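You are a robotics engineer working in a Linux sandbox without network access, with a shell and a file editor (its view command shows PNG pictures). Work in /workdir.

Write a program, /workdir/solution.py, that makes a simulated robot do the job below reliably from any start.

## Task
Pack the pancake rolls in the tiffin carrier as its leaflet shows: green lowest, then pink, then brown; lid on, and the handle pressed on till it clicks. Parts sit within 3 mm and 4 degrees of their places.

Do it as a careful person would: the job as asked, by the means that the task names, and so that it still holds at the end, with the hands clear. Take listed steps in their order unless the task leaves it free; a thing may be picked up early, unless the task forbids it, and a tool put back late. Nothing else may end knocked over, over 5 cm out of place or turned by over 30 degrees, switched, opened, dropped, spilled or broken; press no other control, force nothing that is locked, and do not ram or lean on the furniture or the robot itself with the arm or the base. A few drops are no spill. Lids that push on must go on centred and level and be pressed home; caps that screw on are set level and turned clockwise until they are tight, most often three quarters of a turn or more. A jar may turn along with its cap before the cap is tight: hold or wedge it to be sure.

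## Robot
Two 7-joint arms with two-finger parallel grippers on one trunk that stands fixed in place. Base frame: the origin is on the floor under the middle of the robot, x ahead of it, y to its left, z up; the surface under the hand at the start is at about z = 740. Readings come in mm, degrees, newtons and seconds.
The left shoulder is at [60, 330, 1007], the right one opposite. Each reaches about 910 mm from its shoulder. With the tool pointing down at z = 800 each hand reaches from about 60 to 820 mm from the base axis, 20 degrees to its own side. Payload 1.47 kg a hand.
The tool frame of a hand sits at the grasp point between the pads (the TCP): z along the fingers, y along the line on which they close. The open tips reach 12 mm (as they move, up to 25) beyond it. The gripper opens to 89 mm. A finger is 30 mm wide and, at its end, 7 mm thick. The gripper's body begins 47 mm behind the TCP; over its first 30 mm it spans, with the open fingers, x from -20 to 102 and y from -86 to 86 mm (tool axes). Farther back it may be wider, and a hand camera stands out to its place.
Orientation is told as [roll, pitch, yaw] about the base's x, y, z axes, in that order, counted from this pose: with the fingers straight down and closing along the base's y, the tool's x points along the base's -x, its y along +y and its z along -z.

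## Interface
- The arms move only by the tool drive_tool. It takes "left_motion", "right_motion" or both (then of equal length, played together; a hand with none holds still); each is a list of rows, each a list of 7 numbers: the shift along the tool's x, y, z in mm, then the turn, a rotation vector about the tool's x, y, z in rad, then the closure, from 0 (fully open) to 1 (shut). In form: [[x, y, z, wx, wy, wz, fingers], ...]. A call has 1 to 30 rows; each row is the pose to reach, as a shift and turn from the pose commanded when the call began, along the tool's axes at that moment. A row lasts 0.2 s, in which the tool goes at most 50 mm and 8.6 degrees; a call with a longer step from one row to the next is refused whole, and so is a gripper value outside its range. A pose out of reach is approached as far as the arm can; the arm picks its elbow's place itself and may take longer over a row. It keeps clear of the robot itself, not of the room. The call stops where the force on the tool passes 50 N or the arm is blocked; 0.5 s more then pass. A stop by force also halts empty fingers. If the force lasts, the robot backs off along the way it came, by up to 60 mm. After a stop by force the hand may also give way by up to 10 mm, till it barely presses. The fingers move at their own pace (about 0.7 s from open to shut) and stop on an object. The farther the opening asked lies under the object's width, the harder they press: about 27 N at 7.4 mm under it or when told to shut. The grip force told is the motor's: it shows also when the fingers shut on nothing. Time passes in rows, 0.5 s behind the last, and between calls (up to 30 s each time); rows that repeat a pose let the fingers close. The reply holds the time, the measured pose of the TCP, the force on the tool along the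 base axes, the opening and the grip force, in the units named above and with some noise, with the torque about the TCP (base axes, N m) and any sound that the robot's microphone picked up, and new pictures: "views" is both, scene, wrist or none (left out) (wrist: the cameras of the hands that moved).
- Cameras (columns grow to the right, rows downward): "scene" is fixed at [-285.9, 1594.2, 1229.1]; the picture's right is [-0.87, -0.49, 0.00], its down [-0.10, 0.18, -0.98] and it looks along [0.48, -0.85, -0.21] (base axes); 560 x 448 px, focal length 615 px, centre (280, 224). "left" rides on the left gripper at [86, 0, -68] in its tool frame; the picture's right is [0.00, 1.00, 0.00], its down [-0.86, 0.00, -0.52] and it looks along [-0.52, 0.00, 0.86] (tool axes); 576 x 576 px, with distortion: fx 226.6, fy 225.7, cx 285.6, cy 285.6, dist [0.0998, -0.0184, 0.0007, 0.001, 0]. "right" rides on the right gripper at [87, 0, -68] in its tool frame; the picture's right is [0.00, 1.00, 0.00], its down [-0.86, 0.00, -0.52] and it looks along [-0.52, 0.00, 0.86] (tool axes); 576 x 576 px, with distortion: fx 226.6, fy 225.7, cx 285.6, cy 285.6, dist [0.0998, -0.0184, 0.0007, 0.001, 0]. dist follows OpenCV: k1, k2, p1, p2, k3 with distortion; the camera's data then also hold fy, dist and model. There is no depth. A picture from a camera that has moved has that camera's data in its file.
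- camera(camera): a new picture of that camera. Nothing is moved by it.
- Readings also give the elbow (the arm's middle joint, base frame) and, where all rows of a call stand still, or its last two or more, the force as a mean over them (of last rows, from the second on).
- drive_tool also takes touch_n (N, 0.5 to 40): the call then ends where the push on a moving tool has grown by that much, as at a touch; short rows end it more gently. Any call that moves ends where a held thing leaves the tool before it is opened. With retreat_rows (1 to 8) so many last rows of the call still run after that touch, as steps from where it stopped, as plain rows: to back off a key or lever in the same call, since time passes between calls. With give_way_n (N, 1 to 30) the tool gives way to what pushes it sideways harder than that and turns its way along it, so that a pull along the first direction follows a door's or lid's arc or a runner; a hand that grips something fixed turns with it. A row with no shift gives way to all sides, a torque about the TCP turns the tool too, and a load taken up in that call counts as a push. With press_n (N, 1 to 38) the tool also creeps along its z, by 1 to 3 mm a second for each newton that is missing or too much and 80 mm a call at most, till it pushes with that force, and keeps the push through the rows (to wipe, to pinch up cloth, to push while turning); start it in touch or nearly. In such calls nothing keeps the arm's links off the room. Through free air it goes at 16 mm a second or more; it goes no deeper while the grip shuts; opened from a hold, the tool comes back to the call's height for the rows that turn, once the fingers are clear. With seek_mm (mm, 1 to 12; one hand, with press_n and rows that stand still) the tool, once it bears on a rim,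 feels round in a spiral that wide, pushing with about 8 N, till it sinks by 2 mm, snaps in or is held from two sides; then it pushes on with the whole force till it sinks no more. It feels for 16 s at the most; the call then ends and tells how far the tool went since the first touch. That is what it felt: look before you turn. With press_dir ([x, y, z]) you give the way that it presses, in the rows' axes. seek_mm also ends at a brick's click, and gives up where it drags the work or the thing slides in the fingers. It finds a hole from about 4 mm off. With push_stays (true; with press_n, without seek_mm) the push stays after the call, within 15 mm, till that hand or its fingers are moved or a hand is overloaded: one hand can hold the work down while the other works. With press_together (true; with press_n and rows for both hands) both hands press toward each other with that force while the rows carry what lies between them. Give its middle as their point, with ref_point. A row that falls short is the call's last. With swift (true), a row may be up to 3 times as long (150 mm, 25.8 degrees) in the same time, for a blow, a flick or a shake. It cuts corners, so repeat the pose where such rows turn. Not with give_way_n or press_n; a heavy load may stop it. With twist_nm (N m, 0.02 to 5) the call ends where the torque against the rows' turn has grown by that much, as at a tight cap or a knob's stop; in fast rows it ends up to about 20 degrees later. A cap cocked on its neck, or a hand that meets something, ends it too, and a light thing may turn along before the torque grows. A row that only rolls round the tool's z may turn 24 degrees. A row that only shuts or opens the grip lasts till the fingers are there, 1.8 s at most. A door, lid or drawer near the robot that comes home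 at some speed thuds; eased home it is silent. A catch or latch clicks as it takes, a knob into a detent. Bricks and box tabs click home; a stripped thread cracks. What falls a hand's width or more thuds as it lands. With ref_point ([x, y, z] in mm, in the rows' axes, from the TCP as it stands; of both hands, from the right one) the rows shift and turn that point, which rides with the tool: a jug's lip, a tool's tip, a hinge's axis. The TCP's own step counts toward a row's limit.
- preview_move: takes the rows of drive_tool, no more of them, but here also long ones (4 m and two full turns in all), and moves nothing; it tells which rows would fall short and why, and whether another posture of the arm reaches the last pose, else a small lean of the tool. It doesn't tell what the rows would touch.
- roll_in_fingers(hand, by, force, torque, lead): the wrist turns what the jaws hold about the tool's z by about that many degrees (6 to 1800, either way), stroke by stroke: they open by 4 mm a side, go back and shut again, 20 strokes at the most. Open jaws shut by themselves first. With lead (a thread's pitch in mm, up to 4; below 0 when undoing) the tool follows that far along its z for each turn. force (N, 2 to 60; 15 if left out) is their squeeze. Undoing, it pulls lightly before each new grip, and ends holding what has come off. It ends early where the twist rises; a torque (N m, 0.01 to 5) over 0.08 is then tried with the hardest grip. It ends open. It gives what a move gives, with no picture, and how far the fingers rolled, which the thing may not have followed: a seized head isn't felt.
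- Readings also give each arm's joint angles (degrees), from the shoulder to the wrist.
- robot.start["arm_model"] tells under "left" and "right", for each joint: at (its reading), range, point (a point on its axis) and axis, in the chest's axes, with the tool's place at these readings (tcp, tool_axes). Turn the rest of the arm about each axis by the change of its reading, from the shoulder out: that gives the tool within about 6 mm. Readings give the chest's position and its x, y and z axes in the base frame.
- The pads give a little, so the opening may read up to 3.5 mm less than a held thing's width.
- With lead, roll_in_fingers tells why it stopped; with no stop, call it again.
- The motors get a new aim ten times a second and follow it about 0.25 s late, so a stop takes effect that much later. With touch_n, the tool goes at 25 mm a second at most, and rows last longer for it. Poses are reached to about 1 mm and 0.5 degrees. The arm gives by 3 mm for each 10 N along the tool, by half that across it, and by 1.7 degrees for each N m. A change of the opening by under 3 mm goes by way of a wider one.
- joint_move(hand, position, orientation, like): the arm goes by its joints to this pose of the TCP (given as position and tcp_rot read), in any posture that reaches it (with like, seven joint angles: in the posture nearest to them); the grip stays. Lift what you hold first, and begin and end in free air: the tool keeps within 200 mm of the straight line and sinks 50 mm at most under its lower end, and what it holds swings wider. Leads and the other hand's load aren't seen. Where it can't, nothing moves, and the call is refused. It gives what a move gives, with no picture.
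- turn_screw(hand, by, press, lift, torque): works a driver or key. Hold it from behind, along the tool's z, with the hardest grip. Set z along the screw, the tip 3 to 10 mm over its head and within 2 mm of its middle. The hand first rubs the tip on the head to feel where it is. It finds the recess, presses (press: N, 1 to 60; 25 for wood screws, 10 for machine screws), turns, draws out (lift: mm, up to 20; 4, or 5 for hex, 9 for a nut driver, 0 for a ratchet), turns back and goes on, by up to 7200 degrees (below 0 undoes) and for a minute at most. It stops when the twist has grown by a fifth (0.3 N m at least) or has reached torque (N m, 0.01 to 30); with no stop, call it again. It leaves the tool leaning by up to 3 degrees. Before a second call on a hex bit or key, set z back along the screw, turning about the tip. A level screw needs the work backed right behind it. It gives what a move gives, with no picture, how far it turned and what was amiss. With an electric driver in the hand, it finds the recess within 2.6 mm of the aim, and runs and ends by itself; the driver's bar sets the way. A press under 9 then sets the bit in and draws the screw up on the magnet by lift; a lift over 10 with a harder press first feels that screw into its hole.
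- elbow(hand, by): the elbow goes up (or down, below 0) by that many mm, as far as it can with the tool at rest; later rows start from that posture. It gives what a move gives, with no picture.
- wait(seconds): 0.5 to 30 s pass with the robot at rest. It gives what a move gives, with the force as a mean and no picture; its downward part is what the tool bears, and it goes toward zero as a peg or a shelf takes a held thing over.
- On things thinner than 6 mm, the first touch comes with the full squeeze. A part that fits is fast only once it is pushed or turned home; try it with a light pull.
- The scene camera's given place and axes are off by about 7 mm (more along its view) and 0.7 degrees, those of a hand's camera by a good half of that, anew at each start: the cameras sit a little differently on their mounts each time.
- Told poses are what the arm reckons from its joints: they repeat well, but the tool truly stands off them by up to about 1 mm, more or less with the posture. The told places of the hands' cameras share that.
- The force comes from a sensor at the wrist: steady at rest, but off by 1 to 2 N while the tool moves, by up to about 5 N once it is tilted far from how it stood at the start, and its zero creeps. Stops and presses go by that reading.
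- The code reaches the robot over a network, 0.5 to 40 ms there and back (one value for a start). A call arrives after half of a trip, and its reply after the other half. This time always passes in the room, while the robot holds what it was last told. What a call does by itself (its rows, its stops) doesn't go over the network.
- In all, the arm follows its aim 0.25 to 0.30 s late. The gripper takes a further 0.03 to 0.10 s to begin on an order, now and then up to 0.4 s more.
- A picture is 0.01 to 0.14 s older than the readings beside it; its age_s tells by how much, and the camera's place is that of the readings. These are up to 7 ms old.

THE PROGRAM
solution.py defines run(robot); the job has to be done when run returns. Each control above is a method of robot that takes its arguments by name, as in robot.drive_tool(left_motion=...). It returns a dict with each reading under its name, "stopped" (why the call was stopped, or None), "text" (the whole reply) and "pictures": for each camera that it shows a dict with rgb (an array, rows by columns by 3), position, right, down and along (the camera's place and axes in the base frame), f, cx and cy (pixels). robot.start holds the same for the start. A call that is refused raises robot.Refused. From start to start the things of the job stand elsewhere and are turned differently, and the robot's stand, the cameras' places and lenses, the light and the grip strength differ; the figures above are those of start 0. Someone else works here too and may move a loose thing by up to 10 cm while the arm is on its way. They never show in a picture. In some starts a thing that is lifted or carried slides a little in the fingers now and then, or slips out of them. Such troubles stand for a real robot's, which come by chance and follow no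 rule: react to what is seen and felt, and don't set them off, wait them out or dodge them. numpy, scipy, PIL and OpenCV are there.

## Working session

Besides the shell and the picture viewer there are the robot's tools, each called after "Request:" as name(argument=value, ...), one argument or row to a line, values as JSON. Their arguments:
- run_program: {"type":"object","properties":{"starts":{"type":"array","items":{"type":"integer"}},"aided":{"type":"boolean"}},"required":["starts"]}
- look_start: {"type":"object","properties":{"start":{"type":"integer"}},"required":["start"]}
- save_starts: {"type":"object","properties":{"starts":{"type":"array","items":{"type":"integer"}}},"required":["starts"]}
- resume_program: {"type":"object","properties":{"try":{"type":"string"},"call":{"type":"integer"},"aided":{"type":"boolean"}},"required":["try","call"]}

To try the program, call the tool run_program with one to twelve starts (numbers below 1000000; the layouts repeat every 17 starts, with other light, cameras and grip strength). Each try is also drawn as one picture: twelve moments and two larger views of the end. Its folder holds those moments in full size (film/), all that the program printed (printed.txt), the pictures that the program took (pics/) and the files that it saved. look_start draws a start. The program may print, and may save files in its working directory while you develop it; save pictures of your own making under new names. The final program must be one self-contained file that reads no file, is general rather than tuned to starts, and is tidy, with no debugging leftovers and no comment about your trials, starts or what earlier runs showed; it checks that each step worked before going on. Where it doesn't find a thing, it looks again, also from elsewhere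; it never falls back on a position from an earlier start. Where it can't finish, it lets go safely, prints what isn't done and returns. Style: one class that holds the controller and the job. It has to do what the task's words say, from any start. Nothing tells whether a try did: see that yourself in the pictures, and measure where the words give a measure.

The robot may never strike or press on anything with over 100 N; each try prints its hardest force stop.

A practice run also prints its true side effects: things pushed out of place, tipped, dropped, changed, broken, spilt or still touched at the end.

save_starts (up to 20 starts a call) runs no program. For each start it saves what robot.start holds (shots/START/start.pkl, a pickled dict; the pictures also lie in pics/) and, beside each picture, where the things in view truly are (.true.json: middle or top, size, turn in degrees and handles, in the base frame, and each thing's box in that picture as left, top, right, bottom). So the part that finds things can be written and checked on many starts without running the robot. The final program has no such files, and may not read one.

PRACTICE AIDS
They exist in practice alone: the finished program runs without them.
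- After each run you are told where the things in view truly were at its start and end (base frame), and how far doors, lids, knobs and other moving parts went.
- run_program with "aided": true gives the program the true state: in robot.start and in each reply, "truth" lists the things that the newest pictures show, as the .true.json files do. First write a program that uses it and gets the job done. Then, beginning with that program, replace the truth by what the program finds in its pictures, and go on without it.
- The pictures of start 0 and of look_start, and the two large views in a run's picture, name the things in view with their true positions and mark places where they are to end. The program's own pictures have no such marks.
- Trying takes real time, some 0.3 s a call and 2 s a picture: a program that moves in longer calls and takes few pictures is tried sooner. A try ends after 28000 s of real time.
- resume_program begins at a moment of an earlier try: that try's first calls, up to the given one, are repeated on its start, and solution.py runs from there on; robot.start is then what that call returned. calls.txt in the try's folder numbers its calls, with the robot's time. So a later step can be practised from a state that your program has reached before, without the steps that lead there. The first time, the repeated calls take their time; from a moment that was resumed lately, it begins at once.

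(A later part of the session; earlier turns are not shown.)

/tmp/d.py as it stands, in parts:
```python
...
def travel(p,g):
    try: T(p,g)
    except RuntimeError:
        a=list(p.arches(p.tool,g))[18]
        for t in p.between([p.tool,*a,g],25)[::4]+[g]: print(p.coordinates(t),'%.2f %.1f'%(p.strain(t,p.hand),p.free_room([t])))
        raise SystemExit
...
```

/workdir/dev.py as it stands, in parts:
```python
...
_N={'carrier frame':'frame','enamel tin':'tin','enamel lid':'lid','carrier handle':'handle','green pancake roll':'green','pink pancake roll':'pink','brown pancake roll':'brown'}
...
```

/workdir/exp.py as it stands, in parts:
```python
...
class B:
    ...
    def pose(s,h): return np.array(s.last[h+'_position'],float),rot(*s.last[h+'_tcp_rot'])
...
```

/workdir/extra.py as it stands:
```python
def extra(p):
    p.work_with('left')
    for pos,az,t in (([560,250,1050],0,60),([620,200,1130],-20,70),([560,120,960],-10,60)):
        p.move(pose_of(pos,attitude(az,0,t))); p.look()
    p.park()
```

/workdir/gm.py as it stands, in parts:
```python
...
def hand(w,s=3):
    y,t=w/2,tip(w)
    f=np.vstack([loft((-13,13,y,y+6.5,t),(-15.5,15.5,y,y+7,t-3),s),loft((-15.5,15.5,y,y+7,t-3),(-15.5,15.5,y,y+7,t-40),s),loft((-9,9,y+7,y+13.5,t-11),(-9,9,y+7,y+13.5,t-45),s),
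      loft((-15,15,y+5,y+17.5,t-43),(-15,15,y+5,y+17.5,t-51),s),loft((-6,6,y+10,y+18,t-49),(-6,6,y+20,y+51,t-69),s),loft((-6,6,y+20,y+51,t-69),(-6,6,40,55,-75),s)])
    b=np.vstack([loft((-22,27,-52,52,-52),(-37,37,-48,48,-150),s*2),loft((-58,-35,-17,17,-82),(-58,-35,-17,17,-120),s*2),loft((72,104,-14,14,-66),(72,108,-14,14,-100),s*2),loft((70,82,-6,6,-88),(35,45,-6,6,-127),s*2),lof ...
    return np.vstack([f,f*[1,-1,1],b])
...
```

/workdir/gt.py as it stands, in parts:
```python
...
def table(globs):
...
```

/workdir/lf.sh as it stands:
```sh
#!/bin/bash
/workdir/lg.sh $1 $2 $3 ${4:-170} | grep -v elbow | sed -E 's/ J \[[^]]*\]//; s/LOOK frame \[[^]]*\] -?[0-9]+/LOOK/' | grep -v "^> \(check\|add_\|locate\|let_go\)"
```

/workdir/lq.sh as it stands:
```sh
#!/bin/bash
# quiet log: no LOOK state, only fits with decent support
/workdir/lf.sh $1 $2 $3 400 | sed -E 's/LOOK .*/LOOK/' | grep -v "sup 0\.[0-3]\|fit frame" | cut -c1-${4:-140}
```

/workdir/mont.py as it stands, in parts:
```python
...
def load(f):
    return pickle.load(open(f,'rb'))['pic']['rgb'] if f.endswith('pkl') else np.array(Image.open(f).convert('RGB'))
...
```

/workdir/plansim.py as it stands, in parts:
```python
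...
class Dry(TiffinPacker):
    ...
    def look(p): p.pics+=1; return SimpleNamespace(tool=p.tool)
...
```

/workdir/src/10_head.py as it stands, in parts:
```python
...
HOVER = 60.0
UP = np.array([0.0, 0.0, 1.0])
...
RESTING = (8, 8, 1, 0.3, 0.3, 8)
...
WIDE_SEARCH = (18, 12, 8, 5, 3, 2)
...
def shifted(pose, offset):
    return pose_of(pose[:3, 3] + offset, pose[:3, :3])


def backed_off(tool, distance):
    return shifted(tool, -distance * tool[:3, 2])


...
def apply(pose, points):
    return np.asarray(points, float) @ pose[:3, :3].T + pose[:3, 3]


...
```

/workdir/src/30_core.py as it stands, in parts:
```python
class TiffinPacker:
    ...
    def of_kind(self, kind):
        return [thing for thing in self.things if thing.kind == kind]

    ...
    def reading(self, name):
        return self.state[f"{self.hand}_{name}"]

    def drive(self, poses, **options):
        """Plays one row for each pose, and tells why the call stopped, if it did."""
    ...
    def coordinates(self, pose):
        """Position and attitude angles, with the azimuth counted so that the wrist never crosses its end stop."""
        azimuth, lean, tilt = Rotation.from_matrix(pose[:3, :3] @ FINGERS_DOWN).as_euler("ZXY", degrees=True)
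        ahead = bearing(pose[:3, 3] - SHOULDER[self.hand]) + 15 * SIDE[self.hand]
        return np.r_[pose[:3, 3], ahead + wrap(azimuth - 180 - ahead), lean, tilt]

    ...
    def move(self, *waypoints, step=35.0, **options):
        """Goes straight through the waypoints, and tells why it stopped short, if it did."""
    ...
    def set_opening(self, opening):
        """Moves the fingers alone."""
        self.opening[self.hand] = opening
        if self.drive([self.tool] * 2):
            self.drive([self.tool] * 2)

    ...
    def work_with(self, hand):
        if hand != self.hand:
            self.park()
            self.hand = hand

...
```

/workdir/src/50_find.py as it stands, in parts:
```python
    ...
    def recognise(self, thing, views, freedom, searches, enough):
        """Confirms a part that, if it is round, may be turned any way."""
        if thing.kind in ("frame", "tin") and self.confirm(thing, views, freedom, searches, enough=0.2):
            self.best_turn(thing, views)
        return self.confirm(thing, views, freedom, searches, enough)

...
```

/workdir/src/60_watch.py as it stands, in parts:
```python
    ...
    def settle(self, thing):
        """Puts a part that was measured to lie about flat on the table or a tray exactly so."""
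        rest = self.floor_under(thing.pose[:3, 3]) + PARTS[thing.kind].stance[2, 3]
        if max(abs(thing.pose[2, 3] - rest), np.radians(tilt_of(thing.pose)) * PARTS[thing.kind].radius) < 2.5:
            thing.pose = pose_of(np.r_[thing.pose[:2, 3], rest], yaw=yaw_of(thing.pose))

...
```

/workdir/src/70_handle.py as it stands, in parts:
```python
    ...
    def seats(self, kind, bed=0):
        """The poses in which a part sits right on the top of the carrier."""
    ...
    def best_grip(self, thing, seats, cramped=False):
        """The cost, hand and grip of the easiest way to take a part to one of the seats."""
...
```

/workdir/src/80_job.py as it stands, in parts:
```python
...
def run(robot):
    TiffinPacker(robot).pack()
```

View /tmp/a.png

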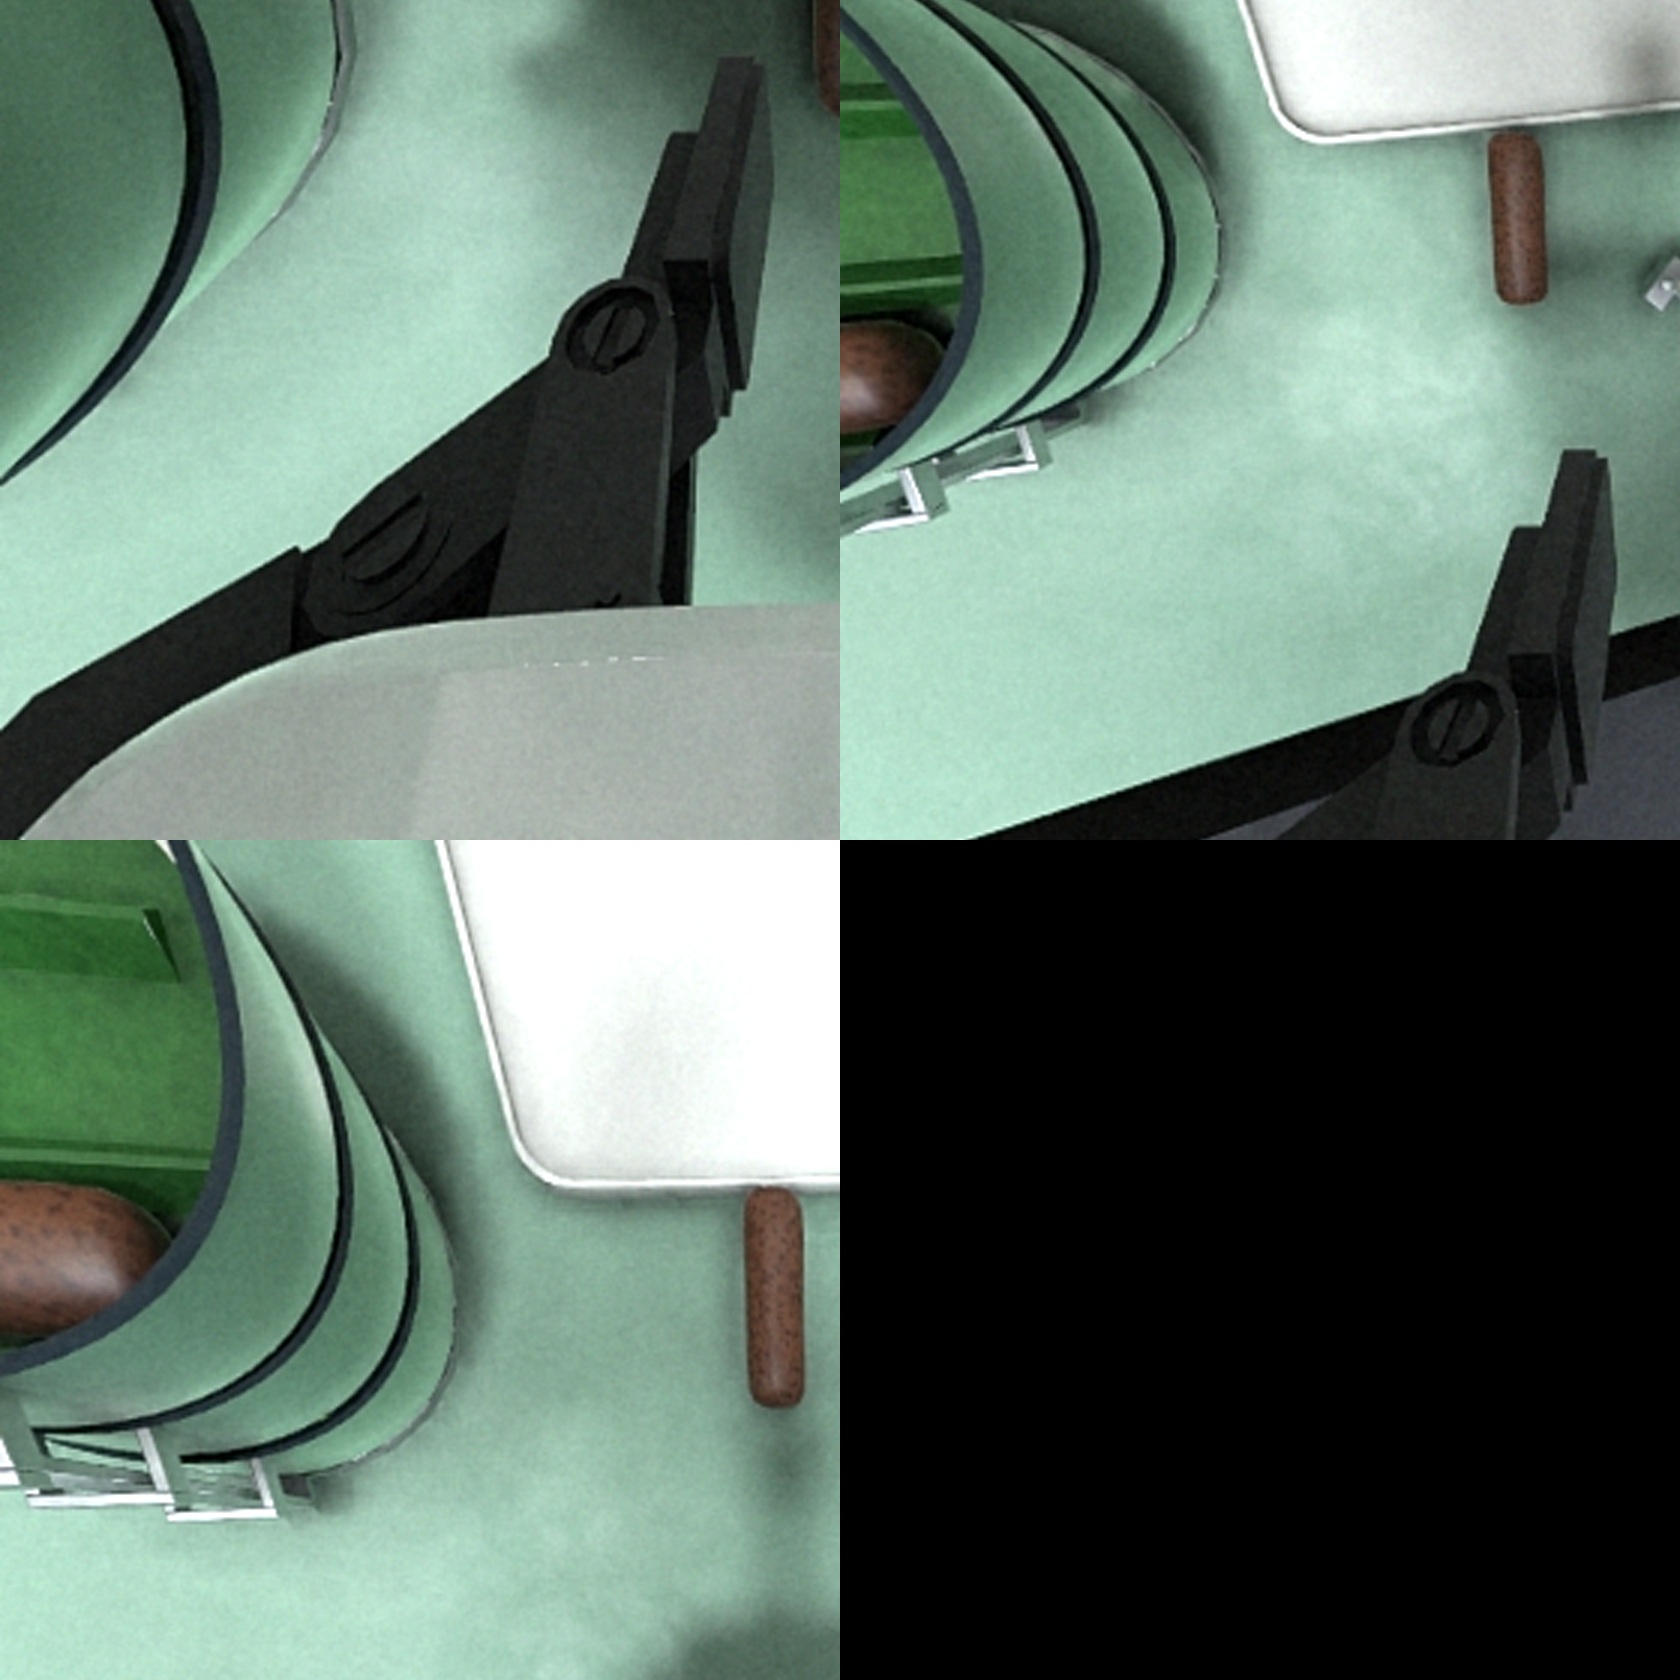

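```bash
cd /workdir && python - <<'EOF'
import sys
sys.argv=['x']
from gt import *
for r in table(['031*']):
    if r.lifted is None: dr=r.dr
    else: dr=r.dr[:r.lifted+1]
    if len(dr)>7 or r.out!='ok': print(r.run[4:],dr[0].n if dr else '',r.kind[0],r.hand[0],int(r.c[4]),int(r.c[5]),r.out,' '.join('%s%.1f/%.1f%s'%('' if x.rows>1 else '.',x.w,x.f,'L' if x.left else '') for x in dr[1:]))
EOF
python - <<'EOF'
import json,glob
for s in range(17):
    f=glob.glob(f'/workdir/shots/{s}/pics/*scene.true.json')[0]
    d=json.load(open(f)); T=d if isinstance(d,list) else d.get('things',d)
    print(s,[t['size'] for t in T if 'roll' in t['name']])
EOF
```

```text
start17 105 g l -15 25 lost 25.2/0.4L 25.5/0.4 .25.5/0.3 .25.5/1.1 .25.5/0.5 25.2/0.1
start17 130 g l -15 25 lost 24.9/1.8 28.4/0.0L
start17 178 g r 15 25 lost 25.5/1.0 25.2/0.1
start17 205 g l -20 15 miss 25.2/0.1 .25.2/0.2 .25.2/0.5 .25.2/0.1 29.3/0.0 25.2/0.0 .25.2/0.1 .25.2/0.1 .25.2/0.1 29.3/0.1 24.4/0.1 .24.4/0.1 .24.4/0.3 .24.4/0.3 29.6/0.0 23.5/0.5 .23.5/0.7 .23.5/0.3 .23.5/0.5 28.7/0.0 23.2/0.0L 23.2/0.2 .23.2/0.6 .23.2/0.3 .23.2/0.0 29.3/0.1 29.3/0.0
start17 246 g l 18 25 lost 25.2/0.9L 25.2/0.6 .25.2/0.3 .25.2/0.5 .25.2/0.7 24.9/0.1
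start17 273 g r 15 25 lost 25.2/0.8 .25.2/1.0 .25.2/0.3 .25.2/0.7 25.2/0.0
start17 302 g l 15 -22 ok 25.2/0.4 .25.2/0.1 .25.2/0.2 .25.2/0.0 36.0/0.1 25.2/0.5 .25.2/0.6 .25.2/0.3 .25.2/0.5 36.0/0.1 24.4/0.8 .24.9/1.0 .24.9/0.5 .24.9/0.7 24.4/1.2
start17 387 g r 0 10 lost 25.5/1.4 25.2/0.1
start18 77 g l 15 12 ok 25.3/0.5L 25.3/0.1 .25.3/0.4 .25.3/0.3 .25.3/0.0 36.3/0.1 24.4/0.0 .24.4/0.6 .24.4/0.3 .24.8/0.3 35.6/0.0 24.8/0.4 .24.8/0.5 .24.8/0.5 .24.8/0.1 35.6/0.0 23.9/0.9 .23.9/0.8 .23.9/0.8 .23.9/0.9 23.9/0.8
start18 172 g l -15 25 lost 25.3/0.9 .25.3/1.1 24.8/0.2
start18 235 g l 0 10 lost 25.3/0.4 .25.3/0.2 .25.3/0.7 .25.3/0.4 36.1/0.0 25.3/0.3 .25.3/0.2 .25.3/0.8 .25.3/0.3 36.1/0.1 24.4/0.5 .24.8/1.1 .24.4/1.4 24.8/0.9
start18 335 g l 0 0 lost 25.5/0.8L 25.5/1.2 25.3/0.2
start18 356 g l 0 -3 lost 25.5/1.3 25.3/0.0L
start18 376 g l 0 6 lost 25.5/1.2 25.3/0.1L
start23 127 g r 15 25 lost 25.2/0.8L 25.2/0.1 .25.2/0.1 .25.2/0.3 .25.2/0.8 36.0/0.0 25.2/0.2 .25.2/0.1 .25.2/0.5 .25.2/0.3 36.4/0.0 24.8/0.8 .24.8/0.4 .24.8/0.7 .24.8/0.9 24.8/0.9
start24 221 p r -18 25 lost 25.1/1.8 24.4/0.0
start27 135 g r 15 31 ok 25.6/0.4L 25.6/0.2 .25.6/0.7 .25.6/0.2 .25.6/0.1 35.6/0.0 24.8/0.2 .24.8/0.6 .24.8/0.5 .24.8/0.5 35.6/0.0 24.5/0.0L 24.5/0.3 .24.5/0.3 .24.5/0.2 .24.5/0.5 35.6/0.1 24.1/0.8 .24.1/0.8 .24.1/0.0 .24.1/0.8 24.1/0.1
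start27 389 b r -15 25 lost 25.2/0.2L 25.2/0.0 .25.2/0.0 .25.2/0.1 .25.2/0.1 35.3/0.1 24.8/0.2 .24.8/0.2 .24.8/0.4 .24.8/0.5 35.6/0.1 24.8/0.6 .24.8/0.9 .24.8/0.5 .24.8/0.7 24.5/0.0
start27 444 b l 7 10 ok 25.2/0.0 .25.2/0.5 .25.2/0.5 .25.2/0.1 36.0/0.0 25.2/0.0 .25.2/0.1 .25.2/0.1 .25.2/0.0 36.0/0.1 24.5/0.8 .24.5/0.8 .24.5/0.6 .24.5/0.8 24.5/0.8
start28 75 b l 20 12 None 35.5/0.1 35.5/0.1
start28 84 b r 20 12 None 35.5/0.0 35.5/0.0
start28 181 g r 15 25 lost 25.5/0.9L 25.5/1.0 25.2/0.2
start28 205 g l 15 25 lost 25.2/1.0 25.2/1.2
start29 251 p r 0 10 lost 25.5/1.8 25.1/0.0
start29 273 p r 0 10 ok 25.5/0.1 .25.5/0.2 .25.5/1.0 .25.5/0.0 36.5/0.1 24.7/0.5 .24.7/0.9 .24.7/1.1 .24.7/0.8 24.7/1.4
start29 366 b r -15 19 ok 25.1/0.0L 25.1/0.3 .25.1/0.0 .25.1/0.3 .25.1/0.6 36.1/0.0 25.1/0.6 .25.1/0.1 .25.1/0.2 .25.1/0.3 36.1/0.1 24.3/0.8 .24.3/0.9 .24.3/0.3 .24.3/0.4 24.3/0.3
start29 408 b r 0 10 lost 25.5/1.0L 25.5/0.8 .25.5/0.7 .25.5/1.2 .25.5/1.3 25.1/1.0
start30 112 g r -15 25 ok 25.2/0.1L 25.2/0.3 .25.2/0.5 .25.2/0.3 .25.2/0.3 36.4/0.1 25.2/0.0 .25.2/0.2 .25.2/0.1 .25.2/0.1 36.4/0.0 24.5/0.4 .24.5/0.2 .24.5/0.4 .24.5/0.5 35.7/0.1 24.1/0.3 .24.1/0.9 .24.1/0.2 .24.1/0.5 35.7/0.0 23.1/0.9 .23.1/1.2 23.1/0.8
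start30 298 g r 15 25 ok 25.2/0.6L 25.2/0.3 .25.2/0.3 .25.2/0.7 .25.2/0.5 36.0/0.0 23.5/1.6 23.5/1.4
start30 323 g r 0 10 lost 25.2/0.1L 25.2/0.0 .25.2/0.1 .25.2/0.5 .25.2/0.2 36.0/0.1 25.2/0.1 .25.2/0.0 .25.2/0.1 .25.2/0.0 36.0/0.0 24.8/1.0 24.5/0.5
start30 368 g l 5 0 lost 25.2/0.4 .25.2/1.0 .25.2/0.5 .25.2/0.2 24.8/0.0
start30 417 g r 5 3 ok 25.2/0.2 .25.2/0.2 .25.2/0.2 .25.2/0.0 29.2/0.1 25.2/0.0 .25.2/0.1 .25.2/0.0 .25.2/0.0 29.2/0.1 24.5/0.4 .24.5/0.3 .24.5/0.3 .24.5/0.0 29.6/0.2 24.1/0.8 .24.1/0.9 .24.1/1.0 .24.1/1.0 24.1/0.6
start30 539 p r -15 19 ok 25.2/0.4L 25.2/0.0 .25.2/0.5 .25.2/0.8 .25.2/0.3 36.0/0.1 25.2/0.3 .25.2/0.2 .25.2/0.4 .25.2/0.3 36.0/0.1 24.5/0.3 .24.5/0.9 .24.5/1.1 .24.5/0.4 24.5/1.4
start30 621 p r 15 25 lost 24.8/2.1 24.8/0.0L
start30 725 b r -15 19 lost 24.8/1.9 24.8/1.9
start30 863 b r 0 10 lost 24.8/0.1L 25.5/0.9 .25.5/1.1 25.2/1.0
start30 911 b r 0 0 lost 25.2/0.0 .25.2/0.6 .25.2/0.9 .25.2/0.0 36.0/0.0 25.2/0.6 .25.2/0.1 .25.2/0.9 .25.2/0.7 25.2/0.1
start30  b r 0 -13 miss 
start30 970 b r 0 10 ok 25.2/0.5 .25.2/0.2 .25.2/0.2 .25.2/0.1 36.0/0.0 25.2/0.4 .25.2/0.4 .25.2/0.4 .25.2/0.7 36.4/0.0 24.5/0.6 .24.5/0.3 .24.5/0.3 .24.5/0.6 35.7/0.1 24.1/1.2 24.1/1.8
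start32 262 p r 15 25 ok 25.5/0.1L 25.5/0.8 .25.5/0.1 .25.5/0.4 .25.5/0.1 35.7/0.0 24.9/0.8 .24.9/1.0 .24.9/0.6 .24.9/0.9 24.9/0.3
start33 145 g l -7 10 ok 25.3/0.3L 24.9/0.3 .24.9/0.7 .24.9/0.4 .24.9/0.5 35.9/0.1 25.3/0.2 .25.3/0.5 .25.3/0.8 .25.3/0.4 35.9/0.0 24.3/1.5 24.3/0.8
start33 290 p r 7 25 ok 25.3/0.1L 25.3/0.3 .25.3/0.1 .25.3/0.4 .25.3/0.5 36.5/0.0 25.3/0.1 .25.3/0.0 .25.3/0.1 .25.3/0.0 36.5/0.0 24.3/0.8 .24.9/0.9 .24.3/0.3 .24.9/1.2 24.9/0.8
start33 407 b r 7 31 ok 25.3/0.1L 25.6/0.0 .25.6/0.2 .25.6/0.1 .25.6/0.5 35.5/0.0 24.9/0.7 .24.9/0.9 .24.9/0.8 .24.9/0.9 24.9/0.4
0 [[75.0, 27.0, 24.0], [75.0, 27.0, 24.0], [75.0, 27.0, 24.0], [75.0, 27.0, 24.0], [75.0, 27.0, 24.0], [75.0, 27.0, 24.0], [75.0, 27.0, 24.0], [75.0, 27.0, 24.0], [75.0, 27.0, 24.0]]
1 [[75.0, 27.0, 24.0], [75.0, 27.0, 24.0], [75.0, 27.0, 24.0], [75.0, 27.0, 24.0], [75.0, 27.0, 24.0], [75.0, 27.0, 24.0], [75.0, 27.0, 24.0], [75.0, 27.0, 24.0], [75.0, 27.0, 24.0]]
2 [[75.0, 27.0, 24.0], [75.0, 27.0, 24.0], [75.0, 27.0, 24.0], [75.0, 27.0, 24.0], [75.0, 27.0, 24.0], [75.0, 27.0, 24.0], [75.0, 27.0, 24.0], [75.0, 27.0, 24.0], [75.0, 27.0, 24.0]]
3 [[75.0, 27.0, 24.0], [75.0, 27.0, 24.0], [75.0, 27.0, 24.0], [75.0, 27.0, 24.0], [75.0, 27.0, 24.0], [75.0, 27.0, 24.0], [75.0, 27.0, 24.0], [75.0, 27.0, 24.0], [75.0, 27.0, 24.0]]
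4 [[75.0, 27.0, 24.0], [75.0, 27.0, 24.0], [75.0, 27.0, 24.0], [75.0, 27.0, 24.0], [75.0, 27.0, 24.0], [75.0, 27.0, 24.0], [75.0, 27.0, 24.0], [75.0, 27.0, 24.0], [75.0, 27.0, 24.0]]
5 [[75.0, 27.0, 24.0], [75.0, 27.0, 24.0], [75.0, 27.0, 24.0], [75.0, 27.0, 24.0], [75.0, 27.0, 24.0], [75.0, 27.0, 24.0], [75.0, 27.0, 24.0], [75.0, 27.0, 24.0], [75.0, 27.0, 24.0]]
6 [[75.0, 27.0, 24.0], [75.0, 27.0, 24.0], [75.0, 27.0, 24.0], [75.0, 27.0, 24.0], [75.0, 27.0, 24.0], [75.0, 27.0, 24.0], [75.0, 27.0, 24.0], [75.0, 27.0, 24.0], [75.0, 27.0, 24.0]]
7 [[75.0, 27.0, 24.0], [75.0, 27.0, 24.0], [75.0, 27.0, 24.0], [75.0, 27.0, 24.0], [75.0, 27.0, 24.0], [75.0, 27.0, 24.0], [75.0, 27.0, 24.0], [75.0, 27.0, 24.0], [75.0, 27.0, 24.0]]
8 [[75.0, 27.0, 24.0], [75.0, 27.0, 24.0], [75.0, 27.0, 24.0], [75.0, 27.0, 24.0], [75.0, 27.0, 24.0], [75.0, 27.0, 24.0], [75.0, 27.0, 24.0], [75.0, 27.0, 24.0], [75.0, 27.0, 24.0]]
9 [[75.0, 27.0, 24.0], [75.0, 27.0, 24.0], [75.0, 27.0, 24.0], [75.0, 27.0, 24.0], [75.0, 27.0, 24.0], [75.0, 27.0, 24.0], [75.0, 27.0, 24.0], [75.0, 27.0, 24.0], [75.0, 27.0, 24.0]]
10 [[75.0, 27.0, 24.0], [75.0, 27.0, 24.0], [75.0, 27.0, 24.0], [75.0, 27.0, 24.0], [75.0, 27.0, 24.0], [75.0, 27.0, 24.0], [75.0, 27.0, 24.0], [75.0, 27.0, 24.0], [75.0, 27.0, 24.0]]
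11 [[75.0, 27.0, 24.0], [75.0, 27.0, 24.0], [75.0, 27.0, 24.0], [75.0, 27.0, 24.0], [75.0, 27.0, 24.0], [75.0, 27.0, 24.0], [75.0, 27.0, 24.0], [75.0, 27.0, 24.0], [75.0, 27.0, 24.0]]
12 [[75.0, 27.0, 24.0], [75.0, 27.0, 24.0], [75.0, 27.0, 24.0], [75.0, 27.0, 24.0], [75.0, 27.0, 24.0], [75.0, 27.0, 24.0], [75.0, 27.0, 24.0], [75.0, 27.0, 24.0], [75.0, 27.0, 24.0]]
13 [[75.0, 27.0, 24.0], [75.0, 27.0, 24.0], [75.0, 27.0, 24.0], [75.0, 27.0, 24.0], [75.0, 27.0, 24.0], [75.0, 27.0, 24.0], [75.0, 27.0, 24.0], [75.0, 27.0, 24.0], [75.0, 27.0, 24.0]]
14 [[75.0, 27.0, 24.0], [75.0, 27.0, 24.0], [75.0, 27.0, 24.0], [75.0, 27.0, 24.0], [75.0, 27.0, 24.0], [75.0, 27.0, 24.0], [75.0, 27.0, 24.0], [75.0, 27.0, 24.0], [75.0, 27.0, 24.0]]
15 [[75.0, 27.0, 24.0], [75.0, 27.0, 24.0], [75.0, 27.0, 24.0], [75.0, 27.0, 24.0], [75.0, 27.0, 24.0], [75.0, 27.0, 24.0], [75.0, 27.0, 24.0], [75.0, 27.0, 24.0], [75.0, 27.0, 24.0]]
16 [[75.0, 27.0, 24.0], [75.0, 27.0, 24.0], [75.0, 27.0, 24.0], [75.0, 27.0, 24.0], [75.0, 27.0, 24.0], [75.0, 27.0, 24.0], [75.0, 27.0, 24.0], [75.0, 27.0, 24.0], [75.0, 27.0, 24.0]]
```

```bash
cd /workdir && for x in "30 135 150" "30 305 320" "18 97 110" "27 156 170" "29 381 395" "33 157 170" "33 305 318" "32 272 285"; do set -- $x; echo "== $1"; ./lq.sh 031_start$1 $2 $3 170 | grep -v "fit tin\|LOOK\|^>" | sed -E 's/\[[^]]*\] \[[^]]*\] F \[[^]]*\]//' | awk '/fit/{print "fit",$2,$5,$(NF-7),$(NF-6),$(NF-5),$(NF-4),$NF; next} {print}' | tr '\n' '|' | cut -c1-700; echo; done
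```

```text
== 30
 #135 t228 r 1  w 23.1 1.2 | #136 t230 r 6  w 23.1 0.8 |fit green 0.48 err [0.1 0 0.3] 3.8/4| #138 t232 r 9  w 23.1 1.4 | #140 t236 r 13  w 23.1 1.0 | #143 t239 r 4  w 23.1 1.2 | #144 t246 r 7 {3}  w 23.1 0.7 | #146 t246 r 1  w 23.1 1.2 |fit green 0.58 err [0.8 -0.1 0.3] 1.3/6|fit green 0.58 err [0.8 -0.1 0.3] 1.3/6| #147 t251 r 14 {2}  w 23.1 0.9 ['TOUCH13']| #148 t253 r 5  w 23.1 0.9 |!! lay_roll RuntimeError('the roll met something on its way into the tin')|fit green 0.61 err [1 -0.5 0] 0.1/7|fit green 0.64 err [1 -0.5 0] 0.1/7|

== 30
 #305 t518 r 2  w 23.5 1.6 | #306 t520 r 6  w 23.5 1.4 |fit green 0.47 err [0.2 1.1 -0.6] 3.0/2|fit green 0.47 err [0.2 1.1 -0.6] 3.0/2| #308 t522 r 7  w 23.5 1.8 | #310 t526 r 12  w 23.5 1.5 | #312 t528 r 4  w 23.5 1.5 | #313 t534 r 7 {3}  w 23.5 1.8 |fit green 0.51 err [1.3 0.9 -0.1] 0.1/4|fit green 0.47 err [0.4 1 -0.5] 0.7/4| #315 t539 r 14 {2}  w 23.1 1.5 | #316 t540 r 2  w 29.2 0.1 | #317 t542 r 5  w 29.2 0.1 | #318 t544 r 8  w 29.2 0.1 |fit green 0.79 err [1.3 0 -1.9] 0.0/1|

== 18
 #97 t157 l 1  w 23.9 0.9 | #98 t158 l 6  w 23.9 0.8 | #100 t162 l 10  w 23.9 1.0 | #102 t164 l 2  w 23.9 0.6 | #104 t168 l 5  w 23.9 1.2 | #105 t174 l 7 {3}  w 23.9 0.7 | #106 t177 l 10 {4}  w 23.9 0.9 | #107 t178 l 7 {2}  w 23.9 0.7 ['TOUCH5']| #108 t180 l 2  w 28.8 0.1 | #109 t181 l 6  w 28.8 0.0 |

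== 27
 #156 t265 r 1  w 24.1 0.8 | #157 t267 r 6  w 24.1 0.1 | #159 t268 r 1  w 24.1 0.5 | #160 t268 r 1  w 24.1 0.5 | #161 t269 r 1  w 24.1 1.0 |fit green 0.51 err [0.2 -0.2 0.1] 1.2/1|fit green 0.51 err [0.2 -0.2 0.1] 1.2/1| #162 t272 r 14  w 24.1 0.5 | #164 t275 r 4  w 24.1 0.9 | #165 t281 r 7 {3}  w 24.1 0.9 |fit green 0.62 err [-0.2 1.1 -1.5] 2.0/2|fit green 0.54 err [-0.1 1.1 -1.5] 1.6/2| #167 t286 r 14 {2}  w 24.1 0.5 | #168 t287 r 2  w 28.4 0.1 | #169 t288 r 6  w 28.8 0.1 | #170 t291 r 9  w 28.8 0.1 |

== 29
 #381 t702 r 1  w 24.3 0.4 | #382 t703 r 6  w 24.3 0.3 | #384 t704 r 1  w 23.9 0.4 | #385 t705 r 1  w 24.3 0.4 | #386 t706 r 1  w 23.9 0.3 |fit brown 0.68 err [0.7 0.8 3.5] 0.4/4|fit brown 0.69 err [0.7 0.8 3.5] 0.4/4| #387 t708 r 10  w 24.3 0.3 | #389 t712 r 7  w 24.3 0.4 | #392 t715 r 6  w 24.3 0.5 | #394 t718 r 3 {3}  w 24.3 0.3 |

== 33
 #157 t294 l 2  w 24.3 1.5 | #158 t296 l 6  w 24.3 0.8 |fit green 0.53 err [-0.3 0.1 -0.5] 1.6/1|fit green 0.50 err [0.1 -0 -0.4] 1.6/1| #160 t300 l 16  w 24.3 0.1 | #162 t302 l 4  w 24.3 0.8 | #163 t308 l 7 {3}  w 24.3 0.6 | #165 t309 l 1  w 24.3 0.8 | #166 t310 l 1  w 24.3 1.1 | #167 t315 l 14 {2}  w 24.3 1.1 | #168 t316 l 2  w 29.3 0.1 | #169 t318 l 6  w 29.6 0.0 | #170 t320 l 10  w 29.6 0.2 |

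== 33
 #305 t563 r 1  w 24.9 1.2 | #306 t565 r 6  w 24.9 0.8 |fit pink 0.61 err [0.1 -0.5 0.7] 1.3/1|fit pink 0.61 err [0.1 -0.5 0.7] 1.3/1| #308 t569 r 15  w 24.9 1.3 | #310 t571 r 4  w 24.9 0.4 | #311 t576 r 5 {3}  w 24.9 1.0 |fit pink 0.75 err [0.2 -1.2 0.7] 0.3/2| #313 t580 r 13 {2}  w 24.9 0.4 | #314 t582 r 2  w 29.6 0.0 | #315 t583 r 5  w 29.6 0.1 | #316 t585 r 6  w 29.6 0.1 |fit pink 0.96 err [0.3 -0.5 -0.2] 0.0/0|

== 32
 #272 t508 r 1  w 24.9 0.9 | #273 t509 r 6  w 24.9 0.3 | #275 t510 r 1  w 24.9 1.1 | #276 t511 r 1  w 24.9 0.9 |fit pink 0.73 err [-0.3 -0.1 -0.5] 0.3/0| #277 t514 r 10  w 24.9 0.6 | #279 t516 r 3  w 24.9 0.4 | #281 t518 r 3  w 24.9 1.1 | #283 t520 r 4  w 24.9 1.1 | #285 t525 r 5 {3}  w 24.9 1.2 |
awk: cmd. line:1: (FILENAME=- FNR=16) fatal: attempt to access field -1
awk: cmd. line:1: (FILENAME=- FNR=14) fatal: attempt to access field -1
```

```bash
cd /workdir && ./lq.sh 031_start20 96 114 200; cat > x2.py <<'EOF'

def rd(p): return '%.1f/%.1f'%(p.reading('grip_width'),p.reading('grip_force'))
def mean_read(p,n=4):
    w=[];f=[]
    for _ in range(n): s=p.drive([p.tool]); w.append(p.reading('grip_width')); f.append(p.reading('grip_force'))
    return '%.1f/%.2f%s'%(np.mean(w),np.mean(f),'L' if s else '')
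def extra_text(p): return [l[:200] for l in p.state['text'].splitlines() if not l.startswith(('left_','right_','left joints','right joints','chest','truth'))]
def go_to(p,roll,opening,bed=0):
    c,hand,grip=p.best_grip(roll,p.seats(roll.kind,bed))
    p.work_with(hand); p.opening[hand]=opening
    p.travel(backed_off(roll.pose@grip,HOVER)); p.recognise(roll,[p.look()],RESTING,WIDE_SEARCH,enough=.45); p.settle(roll)
    return roll.pose@grip
def true_of(p,roll):
    p.look(); c=[t for t in p.robot.truth if _N.get(t['name'])==roll.kind]
    t=min(c,key=lambda t:norm(t['centre']-p.tool[:3,3])); return 'in-tool %s tilt %s'%(apply(inv(p.tool),t['centre']),t['tilt'])
def before(p):
    rolls=p.of_kind('green')+p.of_kind('pink')
    for roll,a,bed in zip(rolls[:3],(24.5,24.0,24.5),(0,0,1)):
        tool=go_to(p,roll,a,bed); print('WEDGE',a,p.coordinates(tool)[3:])
        p.move(backed_off(tool,14),step=10); o=[]
        for d in np.arange(13,-1.1,-1):
            p.drive([backed_off(tool,d)]*2); o.append('%d:%.1f,%s'%(d,p.reading('ft_force')[2],rd(p)))
            if p.reading('ft_force')[2]>6: break
        print(*o); print(true_of(p,roll)); p.move(shifted(p.tool,40*UP),step=12); print(mean_read(p),true_of(p,roll))
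        p.move(shifted(tool,2*UP),step=5,touch_n=2); p.set_opening(36); p.move(backed_off(tool,50))
    for roll,kw in zip(rolls[3:],(dict(by=-6,force=3,lead=-0.1),dict(by=6,force=3,lead=-0.1))):
        tool=go_to(p,roll,36); p.move(backed_off(tool,35),tool,step=5,touch_n=3); print('ROLL',kw,p.coordinates(p.tool))
        try: p.state=p.robot.roll_in_fingers(hand=p.hand,**kw); print(rd(p),p.coordinates(p.tool),extra_text(p))
        except p.robot.Refused as e: print(e)
        p.state=p.robot.r.wait(seconds=1); print(rd(p),true_of(p,roll))
        p.opening[p.hand]=p.reading('grip_width')-1
        for _ in range(3): print(p.drive([p.tool]*2),rd(p))
        print(p.move(shifted(p.tool,40*UP),step=12),mean_read(p),true_of(p,roll))
        p.move(shifted(tool,2*UP),step=5,touch_n=2); p.set_opening(36); p.move(backed_off(tool,50))
    raise LookupError('x')
EOF
python resume.py 031_start20 100 x2.py 2>&1 | tail -3; grep -n "LOOK" runs/031_start20/log.txt | awk '{print $2}' | tr '\n' ' ' | cut -c1-300
```

```text
 #96 LOOK
 fit tin [96] sup 0.88 [613.2 63 745.2] -8.9 moved 0.2 0.6 err [0.2 0 0.7] yaw 0.1 tilt 0.0/0
 misfit tin 0.12 [-0.2 0 4.9]
> complete green 
 #97 t169 l 2 [542.7 74 967.5] [0.8 11.5 170.1] F [0.1 -0.2 0] w 15.9 0.1 
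 #98 LOOK
 fit tin [98] sup 0.89 [613.1 63.1 745.2] -9.0 moved 0.1 0.1 err [0.1 0.1 0.7] yaw -0.0 tilt 0.0/0
> pick_up green right [395.4 -176.9 773.4 128.4 -15 25]
 #99 t178 l 12 [340.3 360 1046.4] [0 0 179.9] F [0.5 -0.1 0.1] w 15.9 0.0 
 #100 t180 r 8 [371.2 -294.6 1015.9] [-5.7 9.3 -132.1] F [0.1 -0.7 -0.1] w 35.6 0.0 
 #101 t182 r 5 [391.1 -253 996.3] [-9.6 15.1 -102.9] F [0 -0.3 -0.3] w 35.6 0.0 
 #103 t184 r 4 [406.6 -221.5 981.1] [-12.5 20.2 -80.2] F [0.3 -0.7 0] w 35.6 0.0 
 #105 t187 r 3 [418.6 -196.3 968.4] [-15.8 23 -64] F [0 -0.5 0.2] w 35.6 0.1 
 #107 t189 r 2 [422.6 -188 965.4] [-16.4 24.3 -58.6] F [-0.1 -0.4 -0.1] w 35.6 0.1 
 #108 t195 r 7 {3} [421.9 -189.5 825.8] [-16.5 23.8 -58.6] F [0 -0.3 0.5] w 35.6 0.0 
 #109 LOOK
 fit green [109] sup 0.73 [389.5 -177.9 752.1] -51.2 moved 0.6 0.4 err [-0.5 1.1 0.1] yaw 0.8 tilt 0.0/0
 #110 t199 r 14 {3} [396.3 -176.7 773.5] [-16.5 23.9 -58.1] F [-0.4 -0.7 1.8] w 35.6 0.0 
 #111 t200 r 2 [396.2 -176.7 773.5] [-16.4 24.1 -58.1] F [-0.2 -0.2 0.5] w 25.2 1.6 
 #112 t201 r 6 [396.1 -175.7 780.5] [-16.4 24.1 -58.1] F [-0.2 -0.9 0.8] w 25.2 0.9 ['stopped in row 3 (right hand): the held thing left the tool; the commanded pose is now the measured one']
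> lay_roll -1 
 #113 LOOK
 fit green [113] sup 0.72 [389.6 -176.7 758.5] -51.2 moved 0.6 2.4 err [-0.4 1.3 1.5] yaw -0.2 tilt 2.4/5
 fit green [113] sup 0.64 [389.6 -176.7 758.5] -51.2 moved 0.6 2.3 err [-0.4 1.3 1.5] yaw -0.2 tilt 2.3/5
 #114 t204 r 14 [548.6 14.3 974.1] [-16.1 21.8 -105.6] F [0.2 -0.3 -0.2] w 25.2 0.8 
    run,n=sys.argv[1],int(sys.argv[2]); RV=runviews(run); r=RV[n][0]; last=RV[max(RV)][0]
                                                            ~~^^^
KeyError: 100
#15 #19 #23 #25 #31 #36 #47 #51 #55 #58 #65 #70 #74 #77 #81 #85 #87 #96 #98 #109 #113 #115 #119 #124 #133 #140 #149 #153 #158 #164 #171 #175 #181 #186 #188 #193 #197 #199 #202 #211 #213 #223 #227 #229 #232 #237 #244 #248 #252 #256 #261 #269 #276 #285 #288 #293 #295 #302 #306 #308 #310 #319 #322 #331
```

```bash
cd /workdir && python resume.py 031_start20 98 x2.py 2>&1 | tail -3
```

```text
(no output)
```

Request:
resume_program(
  try="031_start20",
  call=98,
  aided=true,
)

```text
start 20: the program ran to its end; ended at 369 s after 146 calls; force stops 0; side effects: rantang pink1 broken; rantang pink2 broken; picture: runs/032_start20/film.png
truly, at the start (base frame, mm): carrier frame middle [614.0, 63.0, 830.0], turned -8.0 degrees; enamel tin middle [543.0, 280.0, 766.0], turned -135.0 degrees; green pancake roll middle [449.0, 105.0, 752.0], turned -123.0 degrees; green pancake roll middle [390.0, -179.0, 752.0], turned -52.0 degrees; green pancake roll middle [363.0, -354.0, 752.0], turned -145.0 degrees; enamel tin middle [543.0, 460.0, 766.0], turned -135.0 degrees; pink pancake roll middle [399.0, 11.0, 752.0], turned -156.0 degrees; pink pancake roll middle [706.0, -447.0, 752.0], turned 160.0 degrees; pink pancake roll middle [520.0, -130.0, 756.0],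 turned -121.0 degrees; enamel tin middle [717.0, 280.0, 766.0], turned -135.0 degrees; brown pancake roll middle [518.0, -220.0, 756.0], turned -1.0 degrees; brown pancake roll middle [622.0, -106.0, 756.0], turned -99.0 degrees; brown pancake roll middle [564.0, -313.0, 756.0], turned -87.0 degrees; enamel lid middle [717.0, 460.0, 762.0], turned -90.0 degrees; carrier handle middle [735.0, -227.0, 778.0], turned 77.0 degrees; white parts tray middle [618.0, -220.0, 746.0], turned -90.0 degrees
truly, at the end (base frame, mm): carrier frame middle [614.0, 63.0, 830.0], turned -8.0 degrees; enamel tin middle [613.0, 63.0, 767.0], turned 171.0 degrees; green pancake roll middle [451.0, 106.0, 752.0], turned -124.0 degrees; green pancake roll middle [391.0, -183.0, 752.0], turned -52.0 degrees; green pancake roll middle [359.0, -355.0, 752.0], turned -145.0 degrees; enamel tin middle [543.0, 460.0, 766.0], turned -135.0 degrees; pink pancake roll middle [399.0, 11.0, 752.0], turned -156.0 degrees; pink pancake roll middle [520.0, -129.0, 756.0], turned -123.0 degrees; enamel tin middle [717.0, 280.0, 766.0], turned -135.0 degrees; brown pancake roll middle [518.0, -220.0, 756.0], turned -1.0 degrees; brown pancake roll middle [622.0, -106.0, 756.0], turned -99.0 degrees; brown pancake roll middle [564.0, -313.0, 756.0], turned -87.0 degrees; enamel lid middle [717.0, 460.0, 762.0], turned -90.0 degrees; carrier handle middle [735.0, -227.0, 778.0], turned 77.0 degrees; red parts tray middle [630.0, 370.0, 746.0], turned -90.0 degrees; white parts tray middle [618.0, -220.0, 746.0], turned -90.0 degrees
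WEDGE 24.5 [56.3  0.  10. ]
13:0.3,24.0/0.1 12:0.6,24.0/0.2 11:0.8,24.0/0.0 10:1.1,24.0/0.7 9:1.4,24.0/0.6 8:1.8,24.4/0.9 7:2.0,24.4/0.4 6:2.0,24.4/1.1 5:2.6,24.4/1.9 4:2.5,24.8/1.1 3:2.8,24.4/2.1 2:2.4,24.8/0.9 1:0.4,24.8/1.4 0:3.1,24.8/1.6 -1:2.6,24.4/1.6
in-tool [ 1.8  0.  21.5] tilt 0
24.8/1.70 in-tool [ 1.6  0.  21.3] tilt 0
WEDGE 24.0 [-145.5    0.    19. ]
13:1.5,24.0/0.3 12:1.1,24.0/0.9 11:1.1,24.0/0.6 10:1.5,24.0/1.9 9:1.7,24.4/0.9 8:2.8,24.4/1.4 7:2.3,24.4/1.2 6:2.8,24.4/2.2 5:2.2,24.4/1.5 4:2.3,24.4/1.8 3:2.5,24.4/1.6 2:2.7,24.4/1.6 1:3.1,24.4/2.3 0:2.6,24.4/1.9 -1:2.5,24.4/2.3
in-tool [-0.4  0.2 20.7] tilt 0
24.4/1.80 in-tool [-0.4  0.3 20.9] tilt 0
WEDGE 24.5 [-51.9  15.   25. ]
13:0.8,24.4/0.3 12:1.2,24.4/0.1 11:2.1,24.8/1.3 10:1.7,24.8/1.2 9:0.7,24.8/1.6 8:1.5,24.8/1.1 7:0.9,24.8/1.0 6:1.5,24.8/1.5 5:0.9,24.8/1.5 4:1.5,25.2/1.6 3:0.4,25.2/1.3 2:1.0,24.8/1.3 1:1.3,25.2/1.0 0:0.8,24.8/1.2 -1:0.3,24.8/1.2
in-tool [-1.3 -0.3 23.1] tilt 4
24.8/1.12 in-tool [-1.2 -0.6 22.9] tilt 4
ROLL {'by': -6, 'force': 3, 'lead': -0.1} [ 702.8 -446.6  774.2  -20.7    0.     9.9]
15.6/0.0 [ 702.5 -446.8  774.4  -14.5    0.9    9.9] ['time: 311.7', 'fingers rolled: -6.0', 'strokes: 1']
15.6/0.0 in-tool [-1.2  0.2 22.5] tilt 0
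None 14.4/0.1
None 14.4/0.0
None 14.4/0.0
None 14.4/0.05 in-tool [-7.8 -0.1 61.9] tilt 0
ROLL {'by': 6, 'force': 3, 'lead': -0.1} [ 517.7 -133.4  777.5   59.1    0.2    9.9]
15.6/0.0 [ 518.  -133.2  777.9   53.3   -1.1   10.2] ['time: 347.6', 'fingers rolled: 6.0', 'strokes: 1']
15.6/0.1 in-tool [ 1.2  0.3 22.4] tilt 0
None 14.8/0.0
None 14.8/0.0
None 14.8/0.0
None 14.8/0.08 in-tool [-5.6  1.2 61.8] tilt 0
Not done: tin, green, tin, pink, tin, brown, lid, handle (x).
```

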